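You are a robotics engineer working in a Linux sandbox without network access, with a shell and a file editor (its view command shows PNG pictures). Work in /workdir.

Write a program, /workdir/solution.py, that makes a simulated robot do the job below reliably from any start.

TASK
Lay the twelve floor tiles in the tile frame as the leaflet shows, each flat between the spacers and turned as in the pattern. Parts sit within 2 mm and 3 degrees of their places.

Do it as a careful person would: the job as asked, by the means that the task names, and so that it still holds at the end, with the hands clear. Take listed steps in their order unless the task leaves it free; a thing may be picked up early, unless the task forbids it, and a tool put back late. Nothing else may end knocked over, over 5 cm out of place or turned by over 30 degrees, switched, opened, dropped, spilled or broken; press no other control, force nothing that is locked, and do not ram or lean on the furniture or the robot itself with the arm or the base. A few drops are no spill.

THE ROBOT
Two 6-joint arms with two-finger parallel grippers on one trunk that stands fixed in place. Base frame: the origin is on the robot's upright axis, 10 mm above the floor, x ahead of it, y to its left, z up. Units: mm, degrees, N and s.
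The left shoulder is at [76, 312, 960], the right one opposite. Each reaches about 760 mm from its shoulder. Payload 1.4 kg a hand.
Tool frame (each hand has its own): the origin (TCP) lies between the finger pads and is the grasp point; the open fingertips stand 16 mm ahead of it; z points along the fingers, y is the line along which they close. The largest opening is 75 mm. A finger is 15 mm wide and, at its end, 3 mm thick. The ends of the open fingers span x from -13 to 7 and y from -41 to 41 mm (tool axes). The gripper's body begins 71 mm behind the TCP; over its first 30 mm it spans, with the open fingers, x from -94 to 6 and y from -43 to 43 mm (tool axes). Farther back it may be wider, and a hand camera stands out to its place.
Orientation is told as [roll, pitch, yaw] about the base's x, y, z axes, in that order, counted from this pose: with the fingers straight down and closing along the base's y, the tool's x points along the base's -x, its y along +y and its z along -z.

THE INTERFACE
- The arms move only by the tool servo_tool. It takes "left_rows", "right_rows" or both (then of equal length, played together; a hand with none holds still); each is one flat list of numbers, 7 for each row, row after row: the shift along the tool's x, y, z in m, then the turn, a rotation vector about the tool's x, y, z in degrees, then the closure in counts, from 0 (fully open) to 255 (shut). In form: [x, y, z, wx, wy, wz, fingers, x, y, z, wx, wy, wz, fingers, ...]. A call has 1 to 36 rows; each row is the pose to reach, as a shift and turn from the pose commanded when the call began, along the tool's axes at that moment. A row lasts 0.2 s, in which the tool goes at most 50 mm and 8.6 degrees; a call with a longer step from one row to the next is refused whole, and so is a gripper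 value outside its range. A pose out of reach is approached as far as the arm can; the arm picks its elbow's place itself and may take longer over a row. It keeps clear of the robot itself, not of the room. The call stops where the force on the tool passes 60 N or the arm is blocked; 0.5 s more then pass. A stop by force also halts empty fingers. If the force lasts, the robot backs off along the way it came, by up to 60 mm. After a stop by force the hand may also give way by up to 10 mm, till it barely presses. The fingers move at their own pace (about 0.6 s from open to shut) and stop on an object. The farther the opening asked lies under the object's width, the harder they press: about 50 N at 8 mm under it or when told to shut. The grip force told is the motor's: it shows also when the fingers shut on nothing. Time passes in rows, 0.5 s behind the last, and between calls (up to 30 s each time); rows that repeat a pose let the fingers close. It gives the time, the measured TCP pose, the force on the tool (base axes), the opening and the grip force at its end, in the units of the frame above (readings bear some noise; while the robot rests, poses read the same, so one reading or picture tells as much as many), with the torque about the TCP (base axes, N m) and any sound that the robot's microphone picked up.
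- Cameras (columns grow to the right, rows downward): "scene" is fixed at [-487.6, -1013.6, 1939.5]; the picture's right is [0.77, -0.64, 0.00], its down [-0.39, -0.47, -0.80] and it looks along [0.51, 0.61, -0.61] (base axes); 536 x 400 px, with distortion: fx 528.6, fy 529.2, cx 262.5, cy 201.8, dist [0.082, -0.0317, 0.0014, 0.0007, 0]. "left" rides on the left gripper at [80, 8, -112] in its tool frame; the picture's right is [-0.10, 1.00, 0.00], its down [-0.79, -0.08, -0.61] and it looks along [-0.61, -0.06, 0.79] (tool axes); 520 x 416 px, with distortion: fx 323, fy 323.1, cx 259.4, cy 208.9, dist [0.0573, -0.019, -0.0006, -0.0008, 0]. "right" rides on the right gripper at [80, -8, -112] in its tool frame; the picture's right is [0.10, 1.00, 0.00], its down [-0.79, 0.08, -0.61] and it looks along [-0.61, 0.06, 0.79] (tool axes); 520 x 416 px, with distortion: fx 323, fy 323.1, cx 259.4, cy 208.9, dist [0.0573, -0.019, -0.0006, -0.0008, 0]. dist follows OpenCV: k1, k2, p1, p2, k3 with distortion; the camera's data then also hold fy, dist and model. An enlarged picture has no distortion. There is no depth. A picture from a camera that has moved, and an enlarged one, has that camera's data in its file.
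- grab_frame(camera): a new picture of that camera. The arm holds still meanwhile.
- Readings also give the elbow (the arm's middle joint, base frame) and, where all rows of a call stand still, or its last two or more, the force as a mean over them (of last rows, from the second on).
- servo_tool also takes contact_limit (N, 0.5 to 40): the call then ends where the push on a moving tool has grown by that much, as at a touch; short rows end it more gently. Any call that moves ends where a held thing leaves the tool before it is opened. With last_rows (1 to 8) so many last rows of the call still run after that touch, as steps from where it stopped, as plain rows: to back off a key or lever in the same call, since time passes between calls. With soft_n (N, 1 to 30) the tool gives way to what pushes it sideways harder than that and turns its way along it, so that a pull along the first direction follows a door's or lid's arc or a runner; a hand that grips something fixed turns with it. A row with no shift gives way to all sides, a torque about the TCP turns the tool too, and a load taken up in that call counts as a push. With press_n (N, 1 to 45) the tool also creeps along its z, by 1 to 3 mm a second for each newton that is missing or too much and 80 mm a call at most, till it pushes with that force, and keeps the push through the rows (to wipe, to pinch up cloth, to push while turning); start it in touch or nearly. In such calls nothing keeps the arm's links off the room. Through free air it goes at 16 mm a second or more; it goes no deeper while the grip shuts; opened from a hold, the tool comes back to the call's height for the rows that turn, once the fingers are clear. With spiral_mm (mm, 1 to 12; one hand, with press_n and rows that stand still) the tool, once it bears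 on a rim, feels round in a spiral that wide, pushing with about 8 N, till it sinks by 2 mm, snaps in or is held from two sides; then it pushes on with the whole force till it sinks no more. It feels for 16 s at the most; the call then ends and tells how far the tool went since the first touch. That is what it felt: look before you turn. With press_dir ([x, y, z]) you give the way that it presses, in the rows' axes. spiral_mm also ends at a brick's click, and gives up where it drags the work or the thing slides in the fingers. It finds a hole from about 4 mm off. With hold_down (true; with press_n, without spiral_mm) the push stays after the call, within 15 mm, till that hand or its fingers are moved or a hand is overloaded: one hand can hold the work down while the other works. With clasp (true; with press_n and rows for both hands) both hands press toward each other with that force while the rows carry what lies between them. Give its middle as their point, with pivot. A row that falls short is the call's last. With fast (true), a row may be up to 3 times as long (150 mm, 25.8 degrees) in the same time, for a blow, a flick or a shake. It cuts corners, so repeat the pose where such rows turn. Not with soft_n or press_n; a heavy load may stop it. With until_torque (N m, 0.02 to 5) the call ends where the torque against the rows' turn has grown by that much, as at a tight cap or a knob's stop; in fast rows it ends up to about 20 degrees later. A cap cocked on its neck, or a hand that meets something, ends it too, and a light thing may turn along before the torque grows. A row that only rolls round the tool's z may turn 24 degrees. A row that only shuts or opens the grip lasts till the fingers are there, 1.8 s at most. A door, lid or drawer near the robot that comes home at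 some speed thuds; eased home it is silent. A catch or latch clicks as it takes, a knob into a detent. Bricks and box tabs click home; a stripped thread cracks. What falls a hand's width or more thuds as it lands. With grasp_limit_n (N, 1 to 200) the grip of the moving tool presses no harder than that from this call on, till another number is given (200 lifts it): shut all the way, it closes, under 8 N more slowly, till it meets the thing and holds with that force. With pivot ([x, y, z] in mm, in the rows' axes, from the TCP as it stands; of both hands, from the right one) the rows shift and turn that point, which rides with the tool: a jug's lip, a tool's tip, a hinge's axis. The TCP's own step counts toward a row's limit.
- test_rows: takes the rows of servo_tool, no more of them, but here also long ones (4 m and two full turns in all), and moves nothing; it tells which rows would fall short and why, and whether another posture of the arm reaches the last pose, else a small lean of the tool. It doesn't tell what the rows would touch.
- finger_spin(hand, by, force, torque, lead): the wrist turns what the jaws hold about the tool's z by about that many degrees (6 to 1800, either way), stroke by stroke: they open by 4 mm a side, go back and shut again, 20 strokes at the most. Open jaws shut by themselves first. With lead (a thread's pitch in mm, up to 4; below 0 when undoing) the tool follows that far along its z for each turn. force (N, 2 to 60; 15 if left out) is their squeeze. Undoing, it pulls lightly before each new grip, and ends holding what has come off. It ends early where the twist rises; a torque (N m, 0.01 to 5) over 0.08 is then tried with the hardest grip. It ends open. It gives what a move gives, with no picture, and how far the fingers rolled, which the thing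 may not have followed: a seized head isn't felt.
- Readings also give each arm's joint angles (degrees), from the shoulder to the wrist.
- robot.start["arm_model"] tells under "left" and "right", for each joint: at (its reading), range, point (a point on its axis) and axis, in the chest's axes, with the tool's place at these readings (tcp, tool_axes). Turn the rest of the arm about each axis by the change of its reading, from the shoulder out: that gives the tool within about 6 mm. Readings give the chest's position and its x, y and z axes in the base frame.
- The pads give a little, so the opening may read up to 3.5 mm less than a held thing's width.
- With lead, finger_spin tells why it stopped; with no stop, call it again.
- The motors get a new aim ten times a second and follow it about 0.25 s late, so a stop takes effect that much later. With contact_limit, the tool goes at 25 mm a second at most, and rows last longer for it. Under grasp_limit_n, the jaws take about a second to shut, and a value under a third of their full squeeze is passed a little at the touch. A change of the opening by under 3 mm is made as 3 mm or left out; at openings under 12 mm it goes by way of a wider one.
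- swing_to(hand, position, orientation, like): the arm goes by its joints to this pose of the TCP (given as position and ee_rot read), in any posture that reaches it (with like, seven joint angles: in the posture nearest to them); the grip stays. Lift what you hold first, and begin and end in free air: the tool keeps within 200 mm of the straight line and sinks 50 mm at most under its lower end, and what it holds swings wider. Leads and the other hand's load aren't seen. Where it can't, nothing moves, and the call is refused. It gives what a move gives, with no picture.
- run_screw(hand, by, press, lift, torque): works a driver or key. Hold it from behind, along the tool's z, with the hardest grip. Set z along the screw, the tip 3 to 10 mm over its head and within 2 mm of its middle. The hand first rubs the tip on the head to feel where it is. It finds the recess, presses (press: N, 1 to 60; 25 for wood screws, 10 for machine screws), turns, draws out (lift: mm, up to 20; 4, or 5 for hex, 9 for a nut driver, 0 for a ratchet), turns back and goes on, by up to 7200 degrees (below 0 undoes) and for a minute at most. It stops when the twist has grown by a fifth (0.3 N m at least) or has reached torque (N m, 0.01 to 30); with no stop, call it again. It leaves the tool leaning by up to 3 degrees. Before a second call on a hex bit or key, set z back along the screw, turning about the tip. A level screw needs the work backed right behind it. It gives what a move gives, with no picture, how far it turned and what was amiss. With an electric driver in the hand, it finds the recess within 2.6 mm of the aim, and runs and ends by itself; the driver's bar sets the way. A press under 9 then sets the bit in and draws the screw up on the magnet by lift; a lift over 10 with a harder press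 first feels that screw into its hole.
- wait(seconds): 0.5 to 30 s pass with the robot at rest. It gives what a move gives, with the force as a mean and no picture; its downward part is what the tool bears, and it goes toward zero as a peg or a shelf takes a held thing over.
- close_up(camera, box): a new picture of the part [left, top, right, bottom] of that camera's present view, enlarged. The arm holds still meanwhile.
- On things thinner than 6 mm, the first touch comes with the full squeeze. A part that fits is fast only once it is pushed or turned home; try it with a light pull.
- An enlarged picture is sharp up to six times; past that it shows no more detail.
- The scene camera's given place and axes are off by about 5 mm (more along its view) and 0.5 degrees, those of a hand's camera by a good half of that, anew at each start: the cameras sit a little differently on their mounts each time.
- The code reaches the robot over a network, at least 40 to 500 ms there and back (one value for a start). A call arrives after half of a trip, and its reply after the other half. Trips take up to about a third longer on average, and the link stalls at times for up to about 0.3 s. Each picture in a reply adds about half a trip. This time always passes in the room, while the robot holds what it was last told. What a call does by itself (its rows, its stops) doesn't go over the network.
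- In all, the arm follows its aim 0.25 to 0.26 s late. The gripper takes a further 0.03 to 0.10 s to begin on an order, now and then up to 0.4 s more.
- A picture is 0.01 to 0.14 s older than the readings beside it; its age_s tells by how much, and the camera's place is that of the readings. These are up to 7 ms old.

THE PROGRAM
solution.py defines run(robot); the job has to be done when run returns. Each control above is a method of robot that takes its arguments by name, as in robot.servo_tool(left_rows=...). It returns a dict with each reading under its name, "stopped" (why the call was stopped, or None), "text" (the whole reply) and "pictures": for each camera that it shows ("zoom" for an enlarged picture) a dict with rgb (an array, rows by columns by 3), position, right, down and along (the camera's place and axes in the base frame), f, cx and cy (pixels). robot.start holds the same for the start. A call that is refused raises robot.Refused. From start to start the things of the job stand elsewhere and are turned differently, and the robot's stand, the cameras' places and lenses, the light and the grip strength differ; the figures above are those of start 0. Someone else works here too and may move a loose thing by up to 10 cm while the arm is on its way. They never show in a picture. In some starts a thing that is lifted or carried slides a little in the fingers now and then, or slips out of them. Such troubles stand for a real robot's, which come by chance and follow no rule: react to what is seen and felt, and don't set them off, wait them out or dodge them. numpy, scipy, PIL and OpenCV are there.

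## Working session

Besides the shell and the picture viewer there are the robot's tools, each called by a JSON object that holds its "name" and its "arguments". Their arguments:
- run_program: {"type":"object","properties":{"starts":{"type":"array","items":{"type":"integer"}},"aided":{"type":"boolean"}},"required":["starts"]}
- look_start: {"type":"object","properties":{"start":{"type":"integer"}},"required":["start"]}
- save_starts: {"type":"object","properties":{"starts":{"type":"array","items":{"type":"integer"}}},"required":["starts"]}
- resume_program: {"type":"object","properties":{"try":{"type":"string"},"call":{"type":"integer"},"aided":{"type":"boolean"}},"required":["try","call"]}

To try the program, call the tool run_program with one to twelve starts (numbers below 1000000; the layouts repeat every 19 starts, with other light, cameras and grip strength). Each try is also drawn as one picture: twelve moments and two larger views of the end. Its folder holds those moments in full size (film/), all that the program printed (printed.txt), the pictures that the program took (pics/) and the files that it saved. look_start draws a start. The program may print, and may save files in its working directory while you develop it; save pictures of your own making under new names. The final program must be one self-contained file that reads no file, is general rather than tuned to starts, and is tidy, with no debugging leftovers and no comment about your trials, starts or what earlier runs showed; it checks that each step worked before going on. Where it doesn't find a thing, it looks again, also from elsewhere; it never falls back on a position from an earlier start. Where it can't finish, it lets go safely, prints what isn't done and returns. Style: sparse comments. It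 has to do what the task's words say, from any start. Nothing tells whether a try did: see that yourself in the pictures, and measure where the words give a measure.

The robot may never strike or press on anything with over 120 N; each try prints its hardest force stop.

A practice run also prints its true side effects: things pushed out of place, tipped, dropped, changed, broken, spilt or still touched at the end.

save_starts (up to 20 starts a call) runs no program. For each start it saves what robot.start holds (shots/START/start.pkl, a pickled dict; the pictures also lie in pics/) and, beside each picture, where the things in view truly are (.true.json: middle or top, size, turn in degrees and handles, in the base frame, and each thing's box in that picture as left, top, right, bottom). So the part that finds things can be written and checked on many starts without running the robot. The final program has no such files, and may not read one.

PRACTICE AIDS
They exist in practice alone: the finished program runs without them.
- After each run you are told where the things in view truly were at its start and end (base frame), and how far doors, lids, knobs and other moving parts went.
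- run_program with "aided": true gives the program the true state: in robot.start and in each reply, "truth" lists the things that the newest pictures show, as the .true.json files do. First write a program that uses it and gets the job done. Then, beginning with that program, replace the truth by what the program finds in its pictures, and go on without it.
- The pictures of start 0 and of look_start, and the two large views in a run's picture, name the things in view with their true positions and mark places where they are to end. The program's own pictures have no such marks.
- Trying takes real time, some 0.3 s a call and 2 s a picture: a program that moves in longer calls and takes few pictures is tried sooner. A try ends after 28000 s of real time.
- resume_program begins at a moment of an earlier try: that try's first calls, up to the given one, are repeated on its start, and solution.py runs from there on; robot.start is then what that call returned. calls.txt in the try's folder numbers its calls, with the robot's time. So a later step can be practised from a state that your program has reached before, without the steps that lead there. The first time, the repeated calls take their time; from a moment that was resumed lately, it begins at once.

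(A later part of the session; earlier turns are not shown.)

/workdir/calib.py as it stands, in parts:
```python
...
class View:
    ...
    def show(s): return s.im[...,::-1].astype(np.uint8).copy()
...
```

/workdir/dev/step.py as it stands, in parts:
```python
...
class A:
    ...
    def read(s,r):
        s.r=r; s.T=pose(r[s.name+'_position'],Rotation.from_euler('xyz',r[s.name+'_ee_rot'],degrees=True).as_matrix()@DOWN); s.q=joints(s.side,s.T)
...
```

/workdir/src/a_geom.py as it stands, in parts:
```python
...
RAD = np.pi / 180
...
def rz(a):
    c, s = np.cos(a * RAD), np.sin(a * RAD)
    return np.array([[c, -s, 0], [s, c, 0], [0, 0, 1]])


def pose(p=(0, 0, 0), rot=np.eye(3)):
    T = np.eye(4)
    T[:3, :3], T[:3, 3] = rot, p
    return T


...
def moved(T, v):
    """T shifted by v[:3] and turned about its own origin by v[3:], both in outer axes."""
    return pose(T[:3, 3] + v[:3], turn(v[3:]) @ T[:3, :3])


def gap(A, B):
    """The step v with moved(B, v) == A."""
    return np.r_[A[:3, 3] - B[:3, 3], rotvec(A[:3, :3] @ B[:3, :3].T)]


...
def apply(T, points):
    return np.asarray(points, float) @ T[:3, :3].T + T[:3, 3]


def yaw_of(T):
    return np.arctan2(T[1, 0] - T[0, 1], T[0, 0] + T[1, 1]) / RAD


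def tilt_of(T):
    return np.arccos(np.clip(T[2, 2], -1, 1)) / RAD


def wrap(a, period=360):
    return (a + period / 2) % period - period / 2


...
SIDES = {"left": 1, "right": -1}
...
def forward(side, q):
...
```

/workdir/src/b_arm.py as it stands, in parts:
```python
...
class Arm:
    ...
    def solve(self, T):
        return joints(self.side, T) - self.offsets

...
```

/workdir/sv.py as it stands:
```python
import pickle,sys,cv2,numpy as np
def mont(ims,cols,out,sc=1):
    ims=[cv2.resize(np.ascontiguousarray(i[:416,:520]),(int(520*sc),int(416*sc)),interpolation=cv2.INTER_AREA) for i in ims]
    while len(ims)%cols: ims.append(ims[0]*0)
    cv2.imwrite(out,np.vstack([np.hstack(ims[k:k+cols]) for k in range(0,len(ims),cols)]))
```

View /workdir/v/tmp.png

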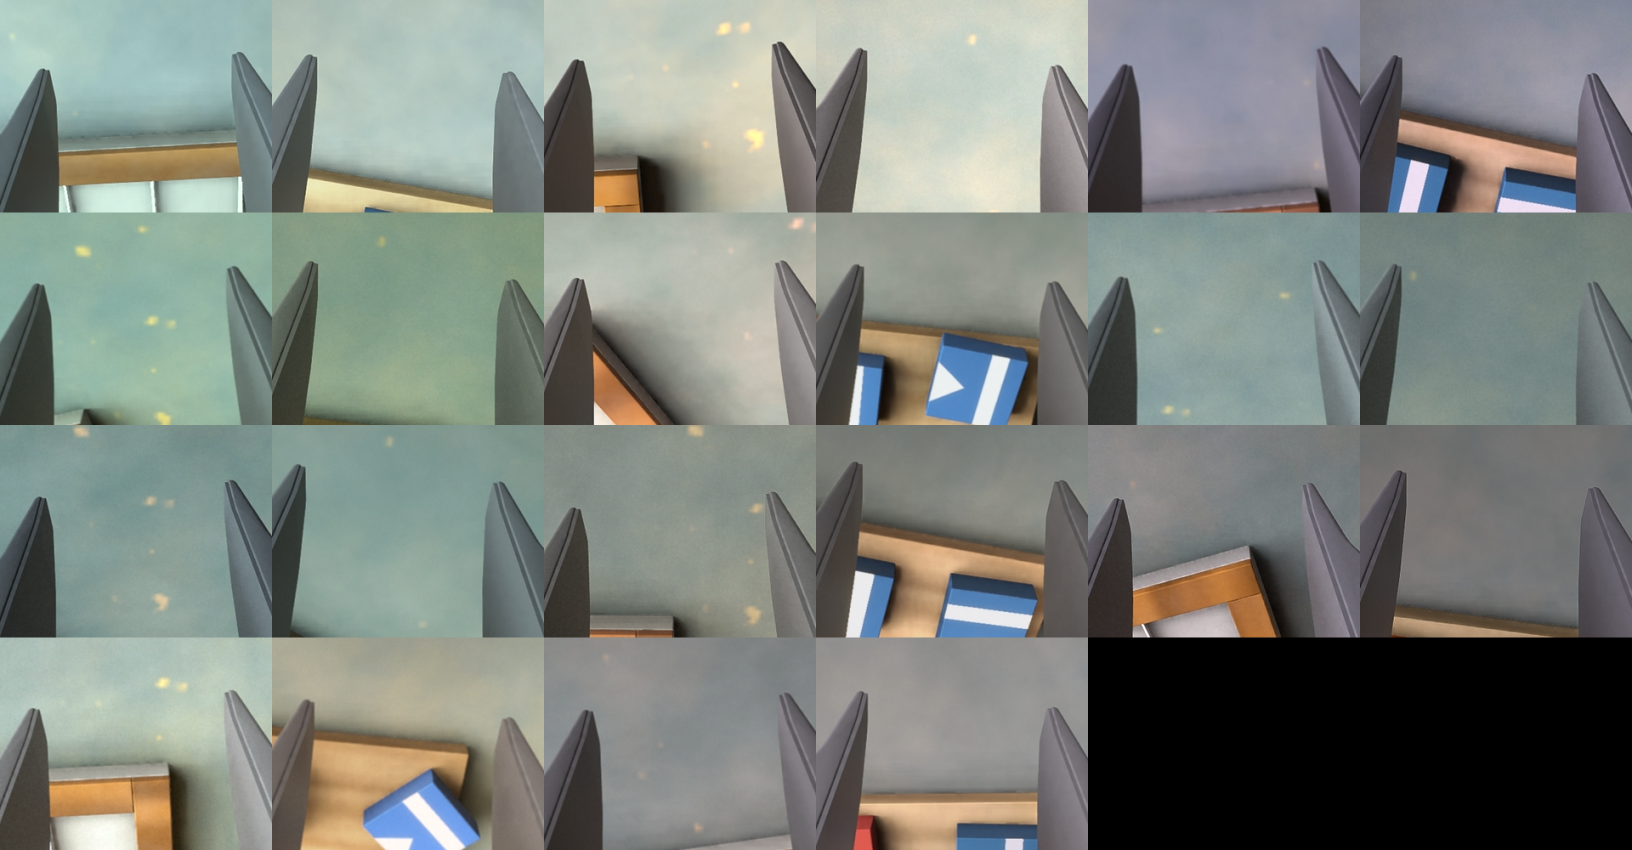

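```bash
cd /workdir; cat > src/c_shapes.py <<'EOF'
# ---------------------------------------------------------------- shapes
# A tile's origin is the middle of its top, with x toward the middle of the pattern.
# The frame's origin is the middle of the rim's top, with x along the long rows.

HALF, THICK, PITCH = 24.5, 16.0, 53.0
RIM_OUT, RIM_IN = (125.75, 99.2), (104.9, 78.42)
RIM_HEIGHT, SPACER_TOP, SEATED_TOP = 21.0, -1.0, 11.0
COLOURS = ("red", "blue", "yellow")
CHANNELS = ("white", "light", "green", "lit", "red", "blue", "yellow")
ALWAYS = (0, 0, 0, -1)


def line(a, b, toward, channel, n, shown=ALWAYS):
    """Edge points: place, tangent, the side where the channel is higher, the channel, and a
    plane beyond which the camera must be to see the edge."""
    a, b = np.array(a, float), np.array(b, float)
    return [np.r_[a + (b - a) * (k + 0.5) / n, (b - a) / norm(b - a), toward, CHANNELS.index(channel), shown]
            for k in range(n)]


def arc(centre, radius, first, last, outward, channel, n):
    rays = [rz(a) for a in np.linspace(first, last, n)]
    return [np.r_[(*centre, 0) + radius * r[:, 0], r[:, 1], outward * r[:, 0], CHANNELS.index(channel), ALWAYS]
            for r in rays]


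def is_mark(colour, x, y):
    if colour == "red":
        r = np.hypot(x - 24.83, y - 24.83)
        return (r < 12.14) | (r > 28.7) & (r < 38.81)
    if colour == "blue":
        return (abs(y) < (x - 6.72) * 0.776) | (x < -3.66) & (x > -13.84)
    return abs(y) < (x + 18.09) * 0.49


def tile_edges(colour, with_foot):
    if colour == "red":
        edges = (arc((24.83, 24.83), 12.14, 198, 252, -1, "white", 8)
                 + arc((24.83, 24.83), 28.7, 189, 261, 1, "white", 20)
                 + arc((24.83, 24.83), 38.81, 187, 263, -1, "white", 26))
    elif colour == "blue":
        edges = (line((-3.66, -23, 0), (-3.66, 23, 0), (-1, 0, 0), "white", 20)
                 + line((-13.84, -23, 0), (-13.84, 23, 0), (1, 0, 0), "white", 20)
                 + line((24.53, -11, 0), (24.53, 11, 0), (-1, 0, 0), "white", 8))
        for s in (-1, 1):
            edges += line((22.72, s * 12.41, 0), (8.5, s * 1.38, 0), (1, -s, 0), "white", 12)
    else:
        edges = arc((24.1, 0), 8.55, 115, 245, -1, "light", 12)
        for s in (-1, 1):
            edges += line((21.94, s * 19.61, 0), (-15.11, s * 1.46, 0), (-0.5, s, 0), "lit", 22)
    for side in map(rz, (0, 90, 180, 270)):
        top = line(side @ (24.4, -22, 0), side @ (24.4, 22, 0), side @ (-1, 0, -1), colour, 18,
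                   (*-side[:, 0], -HALF))
        edges += [e for e in top if not any(is_mark(colour, *(e[:2] + d * e[3:5])) for d in (-2, 2))]
        if with_foot:
            edges += line(side @ (24.38, -22, -15.8), side @ (24.38, 22, -15.8), side @ (-1, 0, 1), colour, 14,
                          (*side[:, 0], HALF))
    return np.array(edges)


def frame_edges():
    edges = []
    for k, side in enumerate(map(rz, (0, 90, 180, 270))):
        ends = [(RIM_OUT[k % 2], RIM_OUT[1 - k % 2] - 3), (RIM_IN[k % 2], RIM_IN[1 - k % 2] - 3)]
        for (x, y), z, inward, beyond in ((ends[0], 0, -1, -1), (ends[0], -4.2, -1, 1),
                                          (ends[1], 0, 1, 1), (ends[1], -0.2, 1, -1)):
            edges += line(side @ (x, -y, z), side @ (x, y, z), side @ (inward, 0, 0), "yellow", 50,
                          (*beyond * side[:, 0], beyond * x))
        across, along = ((4, 3), (3, 4))[k % 2]
        for i, j in itertools.product(range(1, across), range(along)):
            x, y = (i - across / 2) * PITCH + 1, (j - (along - 1) / 2) * PITCH
            edges += line(side @ (x, y - 19, SPACER_TOP), side @ (x, y + 19, SPACER_TOP), side @ (-1, 0, -1),
                          "light", 9, (*-side[:, 0], -x))
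    return np.array(edges)


def finger_edges(opening, outline):
    edges = []
    for s, (a, b, toward, n) in itertools.product((-1, 1), outline):
        a, b = ((x, s * (y + opening / 2), z) for x, y, z in (a, b))
        edges += line(a, b, np.multiply(toward, (1, s, 1)), "green", n)
    return np.array(edges)


def tile_template(colour, yaw, cell):
    reach = int(27 / cell) * 3 + 1
    u, v = np.mgrid[-reach:reach + 1, -reach:reach + 1] * cell / 3
    x, y = np.tensordot(rz(-yaw)[:2, :2], (u, v), 1)
    paint = np.where(np.maximum(abs(x), abs(y)) < HALF, ~is_mark(colour, x, y), 0.35)
    return cv2.resize(paint.astype(np.float32), (len(u) // 3,) * 2, interpolation=cv2.INTER_AREA)


def frame_template(yaw, cell):
    reach = int(180 / cell)
    x, y = abs(np.tensordot(rz(-yaw)[:2, :2], np.mgrid[-reach:reach + 1, -reach:reach + 1] * cell, 1))
    off = abs(np.maximum(x - RIM_IN[0], y - RIM_IN[1]) - 10.4)
    return np.select([off < 10, off < 12, off < 22], [1.0, 0, -1.0]).astype(np.float32)


LOOSE_EDGES = {c: tile_edges(c, True) for c in COLOURS}
LAID_EDGES = {c: tile_edges(c, False) for c in COLOURS}
FRAME_EDGES = frame_edges()
FINGER_OUTLINE = [((4.5, 0, 16), (-4.5, 0, 16), (0, -1, 0), 14),
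                  ((-9, 0, 13), (-25, 0, -3), (0, -1, 0), 14),
                  ((6.4, 2.4, 14), (7.5, 4.5, 0), (0, 1, 0), 14),
                  ((6, 0.4, 16), (6, 1.8, 16), (1, 0, 1), 4)]
EOF
cat > src/d_vision.py <<'EOF'
# ---------------------------------------------------------------- seeing

WIDE, NEAR, TIPS = (0, 0, 520, 416), (70, 20, 450, 324), (130, 110, 390, 318)
RIGID = np.full(6, 1e-3)


class View:
    """One undistorted picture from a hand camera, with the gripper masked out."""

    def __init__(self, picture, tool, camera, opening, gain):
        self.f, self.centre = picture["f"], np.array([picture["cx"], picture["cy"]])
        self.tool, self.pose = tool, tool @ camera
        self.rgb = np.asarray(picture["rgb"], np.float32) * gain.astype(np.float32)
        r, g, b = self.rgb.transpose(2, 0, 1)
        self.channels = np.array([self.rgb.min(2), self.rgb.mean(2), g, r, r - g, b - r, r - b])
        self.free = np.ones(r.shape, np.uint8)
        hulls = [itertools.product((-96, 9), (-80, 80), (-100, -54))]
        for s in (-1, 1):
            hulls += [[(x, s * (opening / 2 + y), z) for x, ys, z in part for y in ys] for part in (
                ((8, (-1, 4), 17), (-8, (-1, 4), 17), (11, (-1, 8), -4), (-29, (-1, 8), -4)),
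                ((11, (-1, 8), -4), (-29, (-1, 8), -4), (12, (-1, 30), -56), (-80, (-1, 30), -56)))]
        for hull in hulls:
            pixels = self.project(apply(tool, list(hull)))[0]
            cv2.fillConvexPoly(self.free, cv2.convexHull(np.round(pixels).astype(np.int32)), 0)
        self.free = cv2.erode(self.free, np.ones((3, 3)), borderValue=0)

    def project(self, points):
        local = (points - self.pose[:3, 3]) @ self.pose[:3, :3]
        return self.centre + self.f * local[..., :2] / np.maximum(local[..., 2:], 8), local

    def sample(self, image, pixels, **how):
        u, v = np.moveaxis(pixels.astype(np.float32), -1, 0)
        return cv2.remap(image, u, v, how.pop("way", cv2.INTER_LINEAR), **how)

    def shows(self, points, blockers=()):
        pixels, local = self.project(points)
        clear = (self.sample(self.free, pixels[None], way=cv2.INTER_NEAREST)[0] > 0) & (local[:, 2] > 30)
        box = np.array([[-HALF - 1, -HALF - 1, -THICK], [HALF + 1, HALF + 1, 0.7]])[:, None]
        for T in blockers:
            eye = apply(inv(T), self.pose[:3, 3])
            hits = (box - eye) / (apply(inv(T), points) - eye + 1e-9)
            enter, leave = hits.min(0).max(1), hits.max(0).min(1)
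            clear &= (enter > leave) | (enter > 1)
        return clear

    def find_edges(self, edges, T, reach, blockers=()):
        """Seeks each visible edge point across its edge; gives the points, the pixels found,
        the normals and how many points should show."""
        eye = apply(inv(T), self.pose[:3, 3])
        edges = edges[edges[:, 10:13] @ eye > edges[:, 13]]
        edges = edges[self.shows(apply(T, edges[:, :3]), blockers)]
        if not len(edges):
            return np.zeros((0, 3)), np.zeros((0, 2)), np.zeros((0, 2)), 0
        pixels, along, across = (self.project(apply(T, edges[:, :3] + 0.1 * d))[0]
                                 for d in (0, edges[:, 3:6], edges[:, 6:9]))
        along = (along - pixels) / norm(along - pixels, axis=1, keepdims=True)
        normal = along[:, ::-1] * (1, -1)
        normal *= np.sign(((across - pixels) * normal).sum(1, keepdims=True))
        steps = np.arange(-np.ceil(reach) - 3, np.ceil(reach) + 3.1, 0.5)
        profile = np.zeros((len(edges), len(steps)))
        for c, aside in itertools.product(np.unique(edges[:, 9]), (-1, 0, 1)):
            m = edges[:, 9] == c
            grid = (pixels + aside * along)[m, None] + steps[:, None] * normal[m, None]
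            profile[m] += self.sample(self.channels[int(c)], grid, borderMode=cv2.BORDER_REPLICATE) / 3
        slope = 2 * gaussian_filter1d(profile, 1.8, axis=1, order=1)
        k = (slope * (1 - 0.5 * (steps / steps[-1]) ** 2))[:, 6:-6].argmax(1) + 6
        k += slope[np.arange(len(k))[:, None], k[:, None] + (-1, 0, 1)].argmax(1) - 1
        a, b, c = (slope[np.arange(len(k)), k + d] for d in (-1, 0, 1))
        shift = steps[k] + 0.25 * (a - c) / np.minimum(a - 2 * b + c, -1e-6)
        good = (b > 2.5) & (b >= a) & (b >= c)
        return edges[good, :3], (pixels + shift[:, None] * normal)[good], normal[good], len(edges)

    def plan(self, T, half, cell):
        """The picture as seen from straight above the xy plane of T, and where it is valid."""
        grid = np.mgrid[-half:half + 1, -half:half + 1, 0:1][..., 0].transpose(1, 2, 0) * cell
        pixels, local = self.project(apply(T, grid))
        valid = (self.sample(self.free, pixels, way=cv2.INTER_NEAREST) > 0) & (local[..., 2] > 30)
        valid &= local[..., 2] < 650
        return self.sample(cv2.GaussianBlur(self.rgb, (0, 0), 0.7), pixels), valid


class Part:
    """A shape that rides on a body, with some play; after a fit, it tells how well it matched."""

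    def __init__(self, edges, T=np.eye(4), play=RIGID, solid=False):
        self.edges, self.start, self.pose, self.play, self.solid = edges, T, T, np.array(play, float), solid
        self.matched = self.share = 0


def fit(view, T, doubt, parts, reaches, blockers=()):
    """Fits a body and its parts to the picture's edges; gives its pose and covariance (own axes)."""
    start, scale = T, view.f / max(norm(T[:3, 3] - view.pose[:3, 3]), 140)
    stiffness = np.concatenate([doubt] + [p.play for p in parts]) ** -2.0
    for reach in reaches:
        reach = max(2, reach * scale)
        found = [view.find_edges(p.edges, T @ p.pose, reach,
                                 [*blockers, *(T @ o.pose for o in parts if o.solid and o is not p)])
                 for p in parts]
        for _ in range(4):
            pairs = [(start, T)] + [(p.start, p.pose) for p in parts]
            H = np.diag(stiffness)
            pull = stiffness * np.concatenate([gap(inv(now) @ was, np.eye(4)) for was, now in pairs])
            for k, (part, (points, pixels, normal, due)) in enumerate(zip(parts, found)):
                at, local = view.project(apply(T @ part.pose, points))
                miss = ((pixels - at) * normal).sum(1)
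                slope = np.c_[normal, -(normal * local[:, :2]).sum(1) / local[:, 2]] * view.f / local[:, 2:]
                slope = slope @ view.pose[:3, :3].T @ T[:3, :3]
                own = slope @ part.pose[:3, :3]
                J = np.c_[slope, np.cross(apply(part.pose, points), slope) * RAD, own, np.cross(points, own) * RAD]
                weight = 2 / (1 + (miss / max(0.4, reach / 5)) ** 2)
                index = np.r_[0:6, 6 * k + 6:6 * k + 12]
                H[np.ix_(index, index)] += J.T * weight @ J
                pull[index] += J.T * weight @ miss
                part.matched = int((abs(miss) < 0.9).sum())
                part.share = part.matched / max(due, 1)
            step = np.linalg.solve(H, pull).reshape(-1, 6)
            T = T @ moved(np.eye(4), step[0])
            for part, v in zip(parts, step[1:]):
                part.pose = part.pose @ moved(np.eye(4), v)
    return T, inv(H)[:6, :6]


class Tile:
    def __init__(self, colour, T, matched=0, share=0):
        self.colour, self.pose, self.matched, self.share = colour, T, matched, share


def fit_tile(view, colour, T, blockers=(), doubt=(6, 6, 10, 5, 5, 10), reaches=(4, 3, 1.5, 0.7, 0.7)):
    part = Part(LOOSE_EDGES[colour])
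    T, _ = fit(view, T, doubt, [part], reaches, blockers)
    return Tile(colour, T, part.matched, part.share)


def paints(rgb):
    r, g, b = np.moveaxis(rgb / (rgb.max(-1, keepdims=True) + 8), -1, 0)
    hue = (g - b) / np.maximum(r - b, 0.05)
    warm = np.clip((r - b - 0.15) / 0.3, 0, 1)
    return {"red": warm * np.clip((0.55 - hue) / 0.2, 0, 1),
            "blue": np.clip((b - r - 0.12) / 0.25, 0, 1),
            "yellow": warm * np.clip((hue - 0.45) / 0.2, 0, 1) * np.clip((r - b - 0.15) / 0.4, 0, 1),
            "rim": np.clip((r - b - 0.2) / 0.35, 0, 1) * np.exp(-((hue - 0.42) / 0.3) ** 4)}


TEMPLATE_YAWS = np.arange(0, 360, 7.5)
TEMPLATES = {c: [tile_template(c, yaw, 2) for yaw in TEMPLATE_YAWS] for c in COLOURS}


def find_tiles(view, plane, radius, blockers=()):
    """Tiles whose tops lie about in the plane, within the radius of its origin."""
    half = int(radius / 2) + 14
    rgb, valid = view.plan(plane, half, 2)
    paint, guesses = paints(rgb), []
    for colour in COLOURS:
        image = np.where(valid, paint[colour], 0.3).astype(np.float32)
        scores = np.array([cv2.matchTemplate(image, t, cv2.TM_CCOEFF_NORMED) for t in TEMPLATES[colour]])
        best = scores.max(0) * (cv2.blur(paint[colour] * valid, (21, 21))[13:-13, 13:-13] > 0.2)
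        for i, j in zip(*np.nonzero((best > 0.4) & (best == cv2.dilate(best, np.ones((9, 9)))))):
            spot = pose(2.0 * np.array([i + 13 - half, j + 13 - half, 0]), rz(TEMPLATE_YAWS[scores[:, i, j].argmax()]))
            guesses.append((best[i, j], colour, plane @ spot))
    tiles = []
    for _, colour, T in sorted(guesses, key=lambda g: -g[0])[:30]:
        if all(norm(T[:3, 3] - t.pose[:3, 3]) > 30 for t in tiles):
            tile = fit_tile(view, colour, T, [*blockers, *(t.pose for t in tiles)])
            if tile.share > 0.62 and tile.matched > 55 and abs((inv(plane) @ tile.pose)[2, 3]) < 25:
                tiles.append(tile)
    return tiles


def guess_frame(view, plane, radius):
    """The best match of the rim near the plane's origin: its score and pose."""
    half = int(radius / 4) + 45
    rgb, valid = view.plan(plane, half, 4)
    image = (np.where(valid, paints(rgb)["rim"] - 0.4, 0)).astype(np.float32)
    best = (0, plane)
    for yaw in range(0, 180, 3):
        template = frame_template(yaw, 4)
        _, score, _, (j, i) = cv2.minMaxLoc(cv2.matchTemplate(image, template, cv2.TM_CCORR))
        score /= (template > 0).sum()
        if score > best[0]:
            best = (score, plane @ pose(4.0 * np.array([i + 45 - half, j + 45 - half, 0]), rz(yaw)))
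    return best


def fit_camera(pictures, mount, outline=FINGER_OUTLINE):
    """The camera's place on the gripper, from pictures of the fingertips at known openings."""
    views = [View(p, np.eye(4), mount, opening, np.ones(3)) for p, opening in pictures]
    edges = [finger_edges(opening, outline) for _, opening in pictures]
    shifts = np.mgrid[-7:7.1:0.35, -7:7.1:0.35, -6:7:2].reshape(3, -1).T @ mount[:3, :3].T
    score = 0
    for view, e in zip(views, edges):
        view.free[:] = 1
        blurred = cv2.GaussianBlur(view.channels[CHANNELS.index("green")], (0, 0), 1)
        outer, inner = (view.sample(blurred, view.project(e[:, :3] + d * e[:, 6:9] + shifts[:, None])[0])
                        for d in (0.6, -0.6))
        score += np.tanh((outer - inner) / 15).sum(1)
    shift = shifts[score.argmax()]
    for reach in (5, 4, 3, 2, 2, 2):
        H, pull, matched = np.eye(3) / 25, -shift / 25, 0
        for view, e in zip(views, edges):
            points, pixels, normal, _ = view.find_edges(e, pose(shift), reach)
            at, local = view.project(points + shift)
            miss = ((pixels - at) * normal).sum(1)
            J = np.c_[normal, -(normal * local[:, :2]).sum(1) / local[:, 2]] * view.f / local[:, 2:] @ mount[:3, :3].T
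            weight = 1 / (1 + (miss / (reach / 4)) ** 2)
            H, pull, matched = H + J.T * weight @ J, pull + J.T * weight @ miss, matched + (abs(miss) < 1).sum()
        shift = shift + np.linalg.solve(H, pull)
    return pose(-shift) @ mount, matched / sum(map(len, edges))
EOF
cat > lib.py <<'EOF'
import glob,pickle,sys,json,time
for f in sorted(glob.glob('/workdir/src/[a-h]_*.py')): exec(compile(open(f).read(),f,'exec'))
from sv import mont
np.set_printoptions(precision=2,suppress=True,linewidth=200,floatmode='fixed')
def truth(s):
    out={}
    for f in sorted(glob.glob(f'/workdir/shots/{s}/pics/*.true.json')):
        for t in json.load(open(f))['things']: out[(t['name'],*t['centre'][:2])]=t
    return list(out.values())
def dots(im,view,pts,c=(0,255,0),r=0):
    for p in view.project(pts)[0]:
        if abs(p).max()<2000: cv2.circle(im,(int(round(p[0])),int(round(p[1]))),r,c,-1)
def bgr(view): return np.clip(view.rgb[...,::-1],0,255).astype(np.uint8).copy()
EOF
cat > f1.py <<'EOF'
from lib import *
from scipy.optimize import least_squares
sets=[]
for s in (0,1,2,3,5,6,7,9,10,11,12):
    L=pickle.load(open(f'runs/010_start{s}/log.pkl','rb'))
    for a in SIDES:
        E=[e for e in L if e['tag']=='finger' and e['arm']==a]; sets.append((s,a,[(e['pic'],e['width']) for e in E],E[0]['mount']))
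def outline(x):
    return [((4.5,0,16),(-4,0,16),(0,-1,0),14),((-9,0,x[0]),(-25,0,x[1]),(0,-1,0),14),
            ((x[2],x[3],14),(x[4],x[5],0),(0,1,0),14),((x[6],.5,16),(x[6],1.7,16),(1,0,1),4)]
x=np.array([13,-3,6.4,2.4,7.5,4.5,6.]); K=len(x)
for it in range(3):
    obs=[];sh=[]
    for s,a,pics,mount in sets:
        cam,q=fit_camera(pics,mount,outline(x)); shift=mount[:3,3]-cam[:3,3]; sh.append(shift)
        if it==2: print(s,a,-shift,-shift@mount[:3,:3],round(q,2))
        for p,w in pics:
            v=View(p,np.eye(4),mount,w,np.ones(3)); v.free[:]=1; e=finger_edges(w,outline(x))
            pts,px,n,_=v.find_edges(e,pose(shift),3); idx=[np.argmin(norm(e[:,:3]-p,axis=1)) for p in pts]
            dP=np.array([(finger_edges(w,outline(x+d))-e)[idx,:3] for d in np.eye(K)])
            obs.append((len(sh)-1,v,pts,px,n,dP,np.array(idx)))
    def f(z):
        S=z[K:].reshape(-1,3)
        return np.concatenate([((v.project(P+np.tensordot(z[:K],dP,1)+S[i])[0]-px)*n).sum(1) for i,v,P,px,n,dP,_ in obs]+[z[:K]*.05,S.ravel()*.05])
    r=least_squares(f,np.r_[np.zeros(K),np.ravel(sh)],loss='cauchy',f_scale=.5,max_nfev=12); x=x+r.x[:K]
    print(x,np.median(abs(r.fun)),'mean shift',r.x[K:].reshape(-1,3).mean(0),r.x[K:].reshape(-1,3).std(0))
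idx=np.concatenate([o[6] for o in obs])%46
print(np.array([np.median(r.fun[:len(idx)][idx==k]) for k in range(46)]))
EOF
time python3 f1.py
```

```text
[10.74 -8.85  7.55  3.03  7.56  5.53  7.32] 0.26052667154610687 mean shift [-0.52  0.88 -0.19] [2.83 1.24 2.21]
[ 11.26 -10.81   7.23   3.09   7.19   5.58   7.02] 0.282027983028258 mean shift [-0.30  0.88 -0.21] [2.82 1.24 2.21]
0 left [ 2.74 -2.59 -0.88] [-2.84 -1.42 -2.21] 0.9
0 right [-0.93 -0.66  0.91] [-0.74  0.12  1.25] 0.92
1 left [-1.66 -1.76  1.55] [-1.59  0.50  2.34] 0.91
1 right [-1.26 -2.09 -1.81] [-2.20  1.95 -0.79] 0.93
2 left [ 0.94 -1.79 -0.41] [-1.88 -0.36 -0.79] 0.91
2 right [ 0.30  0.11 -0.15] [ 0.14 -0.13 -0.29] 0.76
3 left [ 2.98 -1.36 -0.14] [-1.65 -2.15 -1.84] 0.93
3 right [-2.65 -0.99  1.60] [-1.25  1.04  2.82] 0.8
5 left [-1.23 -1.47  4.27] [-1.35 -1.54  4.22] 0.91
5 right [-0.52 -1.18 -0.69] [-1.22  0.75 -0.30] 0.88
6 left [ 0.70 -0.71  0.61] [-0.78 -0.87  0.10] 0.71
6 right [-0.90  0.14  0.45] [0.05 0.45 0.91] 0.68
7 left [ 5.18 -1.39 -2.92] [-1.89 -2.18 -5.38] 0.89
7 right [-3.97  2.18 -0.24] [1.78 3.44 2.37] 0.91
9 left [4.59 0.19 3.27] [-0.26 -5.63 -0.23] 0.9
9 right [-6.63 -1.57  2.29] [-2.22  3.69  5.76] 0.87
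10 left [ 5.00  1.82 -2.92] [ 1.31 -2.29 -5.46] 0.71
10 right [-1.38 -0.54 -3.42] [-0.68  3.13 -1.89] 0.94
11 left [ 1.67 -0.56  1.43] [-0.72 -2.15  0.15] 0.79
11 right [ 0.04 -0.17  3.68] [-0.16 -2.30  2.87] 0.74
12 left [ 2.21 -3.06  1.98] [-3.26 -2.71  0.40] 0.84
12 right [ 1.54 -1.98 -3.77] [-1.83  0.94 -4.03] 0.86
[ 11.56 -10.74   7.03   3.08   6.99   5.57   6.78] 0.2864759962029743 mean shift [-0.10  0.88 -0.20] [2.82 1.24 2.21]
[ 0.05  0.04 -0.00 -0.03 -0.02 -0.00 -0.00 -0.03 -0.02 -0.01 -0.02 -0.00  0.08  0.24  0.37  0.22  0.09 -0.07 -0.23 -0.36 -0.37 -0.13  0.05  0.33  0.52  0.72  1.04  1.21 -0.03 -0.01 -0.01 -0.00 -0.01
 -0.01 -0.01 -0.02 -0.00  0.01 -0.03 -0.02 -0.01  0.02  0.62  0.38 -0.56 -1.26]
real	0m35.963s
user	0m36.847s
sys	0m2.226s
```

```bash
cd /workdir; python3 - <<'EOF'
s=open('src/c_shapes.py').read()
i=s.index('FINGER_OUTLINE =')
s=s[:i]+'''FINGER_OUTLINE = [((4.5, 0, 16), (-4, 0, 16), (0, -1, 0), 14),
                  ((-9, 0, 11.2), (-19, 0, -2.1), (0, -1, 0), 8),
                  ((7, 3.09, 14), (7, 5.57, 0), (0, 1, 0), 14),
                  ((6.97, 0.4, 16), (6.68, 1.4, 16), (1, 0, 1), 3)]
'''
open('src/c_shapes.py','w').write(s)
s=open('src/d_vision.py').read()
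s=s.replace('''class View:''','''def white_balance(picture):
    """Colour gains that turn the gripper's body, low in a wide picture, to its true grey."""
    grey = np.median(picture["rgb"][365:400, 170:350].reshape(-1, 3), axis=0) / (1, 1, 1.05) + 2
    return grey.mean() / grey


class View:''',1)
open('src/d_vision.py','w').write(s)
EOF
cat > t1.py <<'EOF'
from lib import *
ims=[]
for s in (0,1,2,3,5,6,7,9,10,11,12):
    L=pickle.load(open(f'runs/010_start{s}/log.pkl','rb')); tr=truth(s)
    tiles=[t for t in tr if t['name'].endswith(' tile')]; fr=[t for t in tr if t['name']=='tile frame'][0]
    seen=np.zeros(len(tiles),int); errs=[]; false=[]; fs=[]; t0=time.time()
    for a in SIDES:
        E=[e for e in L if e['arm']==a]; cam,q=fit_camera([(e['pic'],e['width']) for e in E if e['tag']=='finger'],E[0]['mount'])
        for e in E[:5]:
            v=View(e['pic'],e['reading'],cam,e['width'],white_balance(e['pic'])); im=bgr(v); im[v.free==0]//=2
            c=v.pose[:3,3]+v.pose[:3,2]*(v.pose[2,3]-765)/-v.pose[2,2]
            for t in find_tiles(v,pose((c[0],c[1],765)),280):
                d=[norm(np.array(x['centre'][:2])-t.pose[:2,3]) for x in tiles]; k=np.argmin(d); x=tiles[k]
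                dy=wrap(yaw_of(t.pose)-x['yaw']+(0 if t.colour=='yellow' else 90))
                dots(im,v,apply(t.pose,LAID_EDGES[t.colour][:,:3]))
                if d[k]>30 or not x['name'].startswith(t.colour) or abs(dy)>10: false.append((t.colour,t.pose[:3,3],round(t.share,2),t.matched,round(dy)))
                else: seen[k]+=1; errs.append((d[k],t.pose[2,3]-x['foot_top_z'][1],tilt_of(t.pose),dy,t.share))
            sc,T=guess_frame(v,pose((c[0],c[1],758)),280)
            p=Part(FRAME_EDGES); T2,cov=fit(v,T,(8,8,10,2,2,4),[p],(12,8,5,3,1.5,.7,.7))
            fs.append(f"{sc:.2f}/{norm(T[:2,3]-fr['centre'][:2]):.0f}/{norm(T2[:2,3]-fr['centre'][:2]):.0f}/{wrap(yaw_of(T2)-fr['yaw'],180):.0f}/{p.share:.2f}/{p.matched}")
            if sc>.1: dots(im,v,apply(T2,FRAME_EDGES[:,:3]),(255,0,255))
            ims.append(im)
    e=np.array(errs); print(s,'seen',seen,'max err',abs(e).max(0)[:4],'min share',e[:,4].min().round(2),'false',false,round(time.time()-t0)); print('   ',' '.join(fs))
pickle.dump(ims,open('/tmp/ims.pkl','wb'))
EOF
python3 t1.py
```

```text
0 seen [3 2 2 2 3 0 2 5 3 1 3 3] max err [28.51 17.00  5.53  5.78] min share 0.85 false [('blue', array([ 488.98, -196.84,  758.45]), 0.62, 56, -3)] 6
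    0.21/23/32/7/0.74/185 0.20/49/25/-81/0.76/118 0.43/6/2/6/1.00/374 0.48/16/12/5/0.99/387 0.21/21/18/5/0.98/171 0.19/477/476/-90/0.13/46 0.21/523/518/88/0.19/72 0.12/221/223/-2/0.12/38 0.18/41/38/86/0.73/143 0.19/10/5/-4/1.00/104
1 seen [2 3 1 2 3 0 2 3 3 2 3 1] max err [22.97 17.50  4.29  4.85] min share 0.9 false [] 5
    0.10/408/408/-88/0.09/28 0.10/341/337/-67/0.08/21 0.27/58/57/-85/0.51/199 0.42/7/5/4/0.93/290 0.46/13/13/3/0.78/225 0.11/270/271/54/0.17/29 0.11/301/304/-85/0.27/126 0.21/8/6/-2/1.00/136 0.56/11/9/-2/0.91/286 0.27/9/5/-1/0.84/179
2 seen [4 3 3 2 2 3 2 4 2 2 2 1] max err [16.60 13.22  7.11  3.72] min share 0.7 false [] 5
    0.13/261/268/-0/0.18/81 0.10/344/343/79/0.24/70 0.48/12/6/1/0.89/386 0.40/10/20/0/0.53/183 0.24/12/5/1/0.91/148 0.14/374/374/-9/0.33/141 0.08/511/507/-4/0.06/19 0.14/217/223/3/0.14/50 0.21/40/33/89/0.76/138 0.18/37/28/90/0.85/105
3 seen [1 3 3 2 3 2 1 3 2 2 3 2] max err [29.03 24.79  6.78  3.76] min share 0.9 false [('yellow', array([ 539.39, -359.02,  761.28]), 0.99, 66, 4)] 6
    0.13/332/331/-12/0.28/106 0.15/320/317/-14/0.21/73 0.47/30/22/1/0.52/241 0.46/20/20/0/0.85/256 0.26/24/24/0/0.83/100 0.12/383/382/78/0.28/98 0.11/338/335/-12/0.11/54 0.32/16/18/4/1.00/174 0.29/38/37/4/0.53/131 0.21/196/218/89/0.27/95
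5 seen [3 3 3 2 3 2 3 4 2 2 4 2] max err [17.53 12.74  9.30  5.63] min share 0.75 false [] 6
    0.12/211/214/-87/0.21/50 0.12/369/362/59/0.18/64 0.47/6/7/-0/0.77/283 0.63/8/9/-0/0.82/302 0.45/14/10/-0/0.89/283 0.11/326/322/-71/0.08/29 0.10/345/342/-44/0.07/31 0.19/7/5/-3/0.99/133 0.60/6/6/-3/0.84/302 0.24/30/36/88/0.88/165
6 seen [2 1 2 2 2 1 1 3 1 1 3 1] max err [27.61 11.50  5.92  2.48] min share 0.92 false [] 5
    0.09/283/281/86/0.08/26 0.07/392/381/-6/0.06/22 0.39/59/57/-89/0.62/277 0.21/25/19/1/0.89/113 0.18/17/23/3/0.93/74 0.10/235/237/0/0.26/64 0.16/206/209/-86/0.14/49 0.25/27/27/-88/0.96/127 0.34/16/15/2/0.95/201 0.21/178/190/1/0.20/81
7 seen [1 3 2 2 4 2 2 2 1 2 3 1] max err [27.03 11.89 11.25  5.70] min share 0.92 false [] 6
    0.14/203/206/89/0.40/55 0.10/511/520/46/0.20/66 0.44/10/7/-1/0.82/275 0.61/12/9/-1/0.77/282 0.32/3/4/-1/0.92/206 0.18/166/166/5/0.52/78 0.09/412/407/53/0.04/13 0.30/12/15/5/1.00/200 0.60/22/21/5/1.00/308 0.27/23/22/5/0.98/183
9 seen [2 3 4 2 4 2 2 4 1 2 2 1] max err [19.52 10.40  8.15  2.74] min share 0.83 false [('blue', array([684.32, -97.19, 762.16]), 0.64, 61, 89)] 6
    0.16/222/214/87/0.32/88 0.10/467/464/87/0.19/59 0.46/6/5/-1/0.69/270 0.49/5/4/-1/0.87/335 0.31/14/11/-1/0.90/256 0.17/248/258/-2/0.40/154 0.09/430/433/13/0.01/4 0.29/6/7/-1/1.00/209 0.51/13/14/-2/0.89/324 0.19/14/15/-2/1.00/179
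10 seen [3 2 1 1 3 2 2 3 3 0 3 3] max err [20.61 19.34 10.24  5.30] min share 0.86 false [('blue', array([757.20,  95.62, 762.13]), 0.62, 74, 90), ('blue', array([ 440.05, -111.61,  771.48]), 1.0, 75, -5)] 5
    0.17/190/191/86/0.21/86 0.12/342/347/69/0.20/68 0.55/7/10/-4/0.88/339 0.62/22/20/-4/0.84/373 0.35/16/17/-4/0.96/193 0.18/429/428/-18/0.13/53 0.20/455/450/-19/0.21/75 0.15/18/16/2/1.00/52 0.25/23/24/2/0.91/184 0.17/55/56/-88/0.72/83
11 seen [2 3 4 2 4 0 2 4 1 3 2 2] max err [13.54 10.56  8.33  2.75] min share 0.81 false [('blue', array([ 677.45, -114.93,  760.88]), 0.62, 71, 70)] 5
    0.17/252/244/-5/0.24/101 0.12/326/324/82/0.32/100 0.48/4/1/-1/0.79/285 0.72/2/4/-2/0.83/352 0.61/8/7/-2/0.81/295 0.16/227/230/90/0.27/80 0.14/288/289/7/0.20/74 0.12/5/5/-1/0.95/160 0.50/14/10/-1/0.85/336 0.32/8/9/-1/0.91/253
12 seen [5 2 4 2 3 1 1 6 3 1 5 3] max err [14.35 10.82  5.71  5.32] min share 0.88 false [('blue', array([765.27, 179.42, 762.62]), 0.65, 77, 71)] 5
    0.16/45/53/-87/0.67/118 0.15/47/29/-87/0.63/52 0.66/0/1/0/0.87/416 0.53/7/15/1/0.58/234 0.26/2/3/0/1.00/150 0.20/436/440/85/0.19/81 0.20/442/446/85/0.21/99 0.13/12/7/-1/1.00/73 0.21/39/19/-2/0.81/110 0.16/233/233/2/0.22/76
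```

```bash
cd /workdir; cat > t2.py <<'EOF'
from lib import *
D=[]
for s in (0,1,2,3,5,6,7,9,10,11,12):
    L=pickle.load(open(f'runs/010_start{s}/log.pkl','rb')); tr=truth(s)
    tiles=[t for t in tr if t['name'].endswith(' tile')]; fr=[t for t in tr if t['name']=='tile frame'][0]
    for a in SIDES:
        E=[e for e in L if e['arm']==a]; cam,q=fit_camera([(e['pic'],e['width']) for e in E if e['tag']=='finger'],E[0]['mount']); obs=[]
        for e in E[:5]:
            v=View(e['pic'],e['reading'],cam,e['width'],white_balance(e['pic']))
            c=v.pose[:3,3]+v.pose[:3,2]*(v.pose[2,3]-765)/-v.pose[2,2]
            for t in find_tiles(v,pose((c[0],c[1],765)),280):
                d=[norm(np.array(x['centre'][:2])-t.pose[:2,3]) for x in tiles]; k=np.argmin(d); x=tiles[k]
                if d[k]<40 and t.share>.8 and x['name'].startswith(t.colour):
                    p=Part(LOOSE_EDGES[t.colour]); T,cov=fit(v,t.pose,(50,50,50,30,30,30),[p],(1,.7))
                    obs.append((e['q'],inv(v.tool)@T,cov,pose((*x['centre'][:2],x['foot_top_z'][1]),rz(x['yaw']-(0 if t.colour=='yellow' else 90))),'t'))
            sc,T=guess_frame(v,pose((c[0],c[1],758)),280); p=Part(FRAME_EDGES); T,cov=fit(v,T,(18,18,20,5,5,6),[p],(12,12,8,8,5,5,3,3,1.5,.7,.7))
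            if p.share>.8 and p.matched>200 and abs(wrap(yaw_of(T)-fr['yaw'],180))<10:
                y=fr['yaw']+180*round((yaw_of(T)-fr['yaw'])/180); obs.append((e['q'],inv(v.tool)@T,cov,pose((*fr['centre'][:2],fr['foot_top_z'][1]),rz(y)),'f'))
        D.append((s,a,obs))
pickle.dump(D,open('/tmp/D.pkl','wb'))
EOF
python3 t2.py; cat > t3.py <<'EOF'
from lib import *
from scipy.optimize import least_squares
D=pickle.load(open('/tmp/D.pkl','rb'))
def model(side,q,x,kind):
    if kind=='joint': return forward(side,q+x[:6])
    if kind=='tool': return forward(side,q)@moved(np.eye(4),x[6:])
    return forward(side,q+x[:6])@moved(np.eye(4),x[6:])
for kind in ('joint','tool','both'):
  tot=[]
  for s,a,obs in D:
    W=[np.linalg.cholesky(inv(c+np.diag(np.array([.7,.7,.7,.2,.2,.4])**2))).T for _,_,c,_,_ in obs]
    f=lambda x:np.concatenate([w@gap(inv(model(SIDES[a],q,x,kind)@M)@T,np.eye(4)) for w,(q,M,c,T,k) in zip(W,obs)]+[x/[3,3,3,3,3,3,3,3,3,3,3,3]])
    r=least_squares(f,np.zeros(12),loss='soft_l1'); tot.append(np.sqrt(np.mean(r.fun[:-12]**2)))
    q=obs[0][0]
    if kind=='both': print(s,a[0],len(obs),r.x,'tcp',gap(model(SIDES[a],q,r.x,kind),forward(SIDES[a],q)),round(tot[-1],2))
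  print(kind,np.array(tot))
EOF
python3 t3.py
```

```text
joint [1.98 2.49 2.40 1.41 2.41 3.44 2.38 3.31 2.74 3.22 3.06 2.28 1.82 2.70 2.71 2.00 1.95 2.89 2.04 2.15 2.76 2.65]
tool [2.33 3.87 4.02 1.21 3.37 4.60 5.08 4.81 3.17 3.47 7.69 2.66 1.84 3.23 3.38 2.94 1.58 3.63 2.11 2.91 3.11 3.30]
0 l 17 [-0.06 -0.37  1.24 -0.19 -0.62 -3.44 -4.68  1.29 -2.99  0.08 -0.71  1.57] tcp [ 1.81 -0.61 -0.13 -0.96 -0.47 -5.06] 1.11
0 r 14 [  1.47   0.42   0.60   1.60  -4.02   0.76 -10.57   0.93  -6.49  -0.26  -0.88  -1.44] tcp [ 1.02 -2.31  4.27 -3.22  2.39  3.80] 0.92
1 l 14 [-1.18  0.60  1.32 -0.42  3.80 -0.28 -3.92 -2.20 -9.53  0.66 -1.48  1.92] tcp [-1.28 -0.55  2.83  1.79  1.78 -3.45] 1.13
1 r 13 [-0.11  0.31 -0.44  0.55  0.52  1.34  0.54  0.34 -1.33  0.75 -1.12 -1.71] tcp [-0.61  0.30  1.95 -0.13 -0.84  2.94] 1.02
2 l 12 [ 1.03 -0.72  1.42  0.88 -2.35 -0.74 -7.80 -0.21 -2.38 -0.61 -0.53  0.90] tcp [-0.49 -5.90  0.65 -2.23 -0.43 -0.55] 1.58
2 r 17 [  0.70   0.97   1.87   1.05  -1.07   0.28 -11.42  -1.08 -14.84  -0.09  -1.36   0.36] tcp [-0.83  1.19  4.68 -0.36  2.64  0.67] 1.66
3 l 14 [ 1.55 -0.00  1.06 -1.89 -5.77 -2.29  4.58  5.69 -7.99 -0.67 -0.86 -0.18] tcp [ 1.54  2.50  0.51 -3.75 -4.65 -0.55] 1.82
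3 r 15 [  0.18   0.29   0.42   3.09  -1.17  -2.04 -13.11   0.11  -2.18   0.21  -1.64   1.92] tcp [-1.86  1.16  1.53 -0.90  2.30 -3.73] 1.13
5 l 17 [-0.33 -0.10  0.93  0.77  1.10  0.07 -8.13  0.14 -3.79  0.01 -0.73 -0.16] tcp [ 1.25 -2.50  1.61  0.13  1.20 -0.11] 1.62
5 r 18 [-0.16 -0.24  1.80  0.15 -0.81  0.14 -7.04  4.02 -8.33  0.28 -0.85 -2.42] tcp [-2.33  2.48  2.95 -0.79  0.98  2.42] 2.22
6 l 8 [ -0.52   2.56  -3.42   7.71  -0.28  -0.88 -10.53   2.48  -0.11   0.47  -2.42  -0.40] tcp [-2.12 -8.67  4.82 -4.21  3.35 -0.89] 1.17
6 r 13 [-0.45 -0.05  0.07  1.75  0.25 -1.52 -6.81  2.58 -0.97  0.39 -0.87 -0.04] tcp [-0.83  3.46  2.17  0.10  0.85 -1.93] 1.4
7 l 16 [-0.18  0.04  0.60 -1.13 -0.33  0.03  2.17  2.30 -4.11 -0.20 -0.73 -1.63] tcp [ 0.53  1.62  0.80  0.16 -1.32  1.49] 1.52
7 r 12 [-1.31  0.07  0.83  1.23  1.89 -2.56 -7.14  2.25 -3.42  0.93 -1.40  0.70] tcp [-1.66  4.76  1.04  1.20  0.46 -4.63] 1.53
9 l 16 [ 0.40 -0.36  1.12  0.81 -1.50 -0.12 -8.47  1.68 -2.60 -0.22 -0.42 -0.91] tcp [ 2.22 -4.36  0.22 -1.86  0.18  1.22] 1.18
9 r 17 [-0.58  0.17  0.10 -1.76  1.67  1.08  5.96 -0.02 -3.48  0.29 -0.53 -1.06] tcp [ 1.05 -0.01  0.80  1.08 -2.30  1.58] 1.69
10 l 14 [-0.28 -0.27  1.06 -0.92  0.98  1.50 -1.31  1.01 -3.41  0.47 -1.57 -2.89] tcp [-0.02  0.57  0.64  0.49 -1.22  4.11] 1.17
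10 r 15 [ 0.07 -0.17  0.51 -1.13 -2.72 -2.36  3.83  6.22 -3.27  0.25 -1.21 -0.14] tcp [-2.39  0.52  1.40 -3.09 -1.62 -2.12] 2.75
11 l 18 [ 0.11  0.36  0.92 -0.07 -0.65  0.02 -4.07  1.40 -7.42 -0.19 -0.99 -1.02] tcp [ 1.34 -1.64  1.82 -0.98 -0.28  1.17] 1.01
11 r 15 [-0.97  0.24 -0.01 -1.37  2.21  0.36  5.77  1.19 -3.53  1.16 -0.86 -1.40] tcp [ 0.10  1.73  1.32  0.77 -2.39  0.79] 1.83
12 l 17 [ 0.42 -0.75  1.82  0.02 -0.78 -0.70 -7.46  0.30 -3.52 -0.26 -0.49  0.48] tcp [ 0.21 -3.40  0.29 -0.98  0.03 -0.75] 1.56
12 r 20 [ 0.05  0.06  1.97  0.36 -1.00 -0.34 -9.53  1.24 -9.03  0.20 -0.72 -0.42] tcp [-1.28  0.65  1.84 -0.81  1.81  0.16] 1.59
both [1.11 0.92 1.13 1.02 1.58 1.66 1.82 1.13 1.62 2.22 1.17 1.40 1.52 1.53 1.18 1.69 1.17 2.75 1.01 1.83 1.56 1.59]
```

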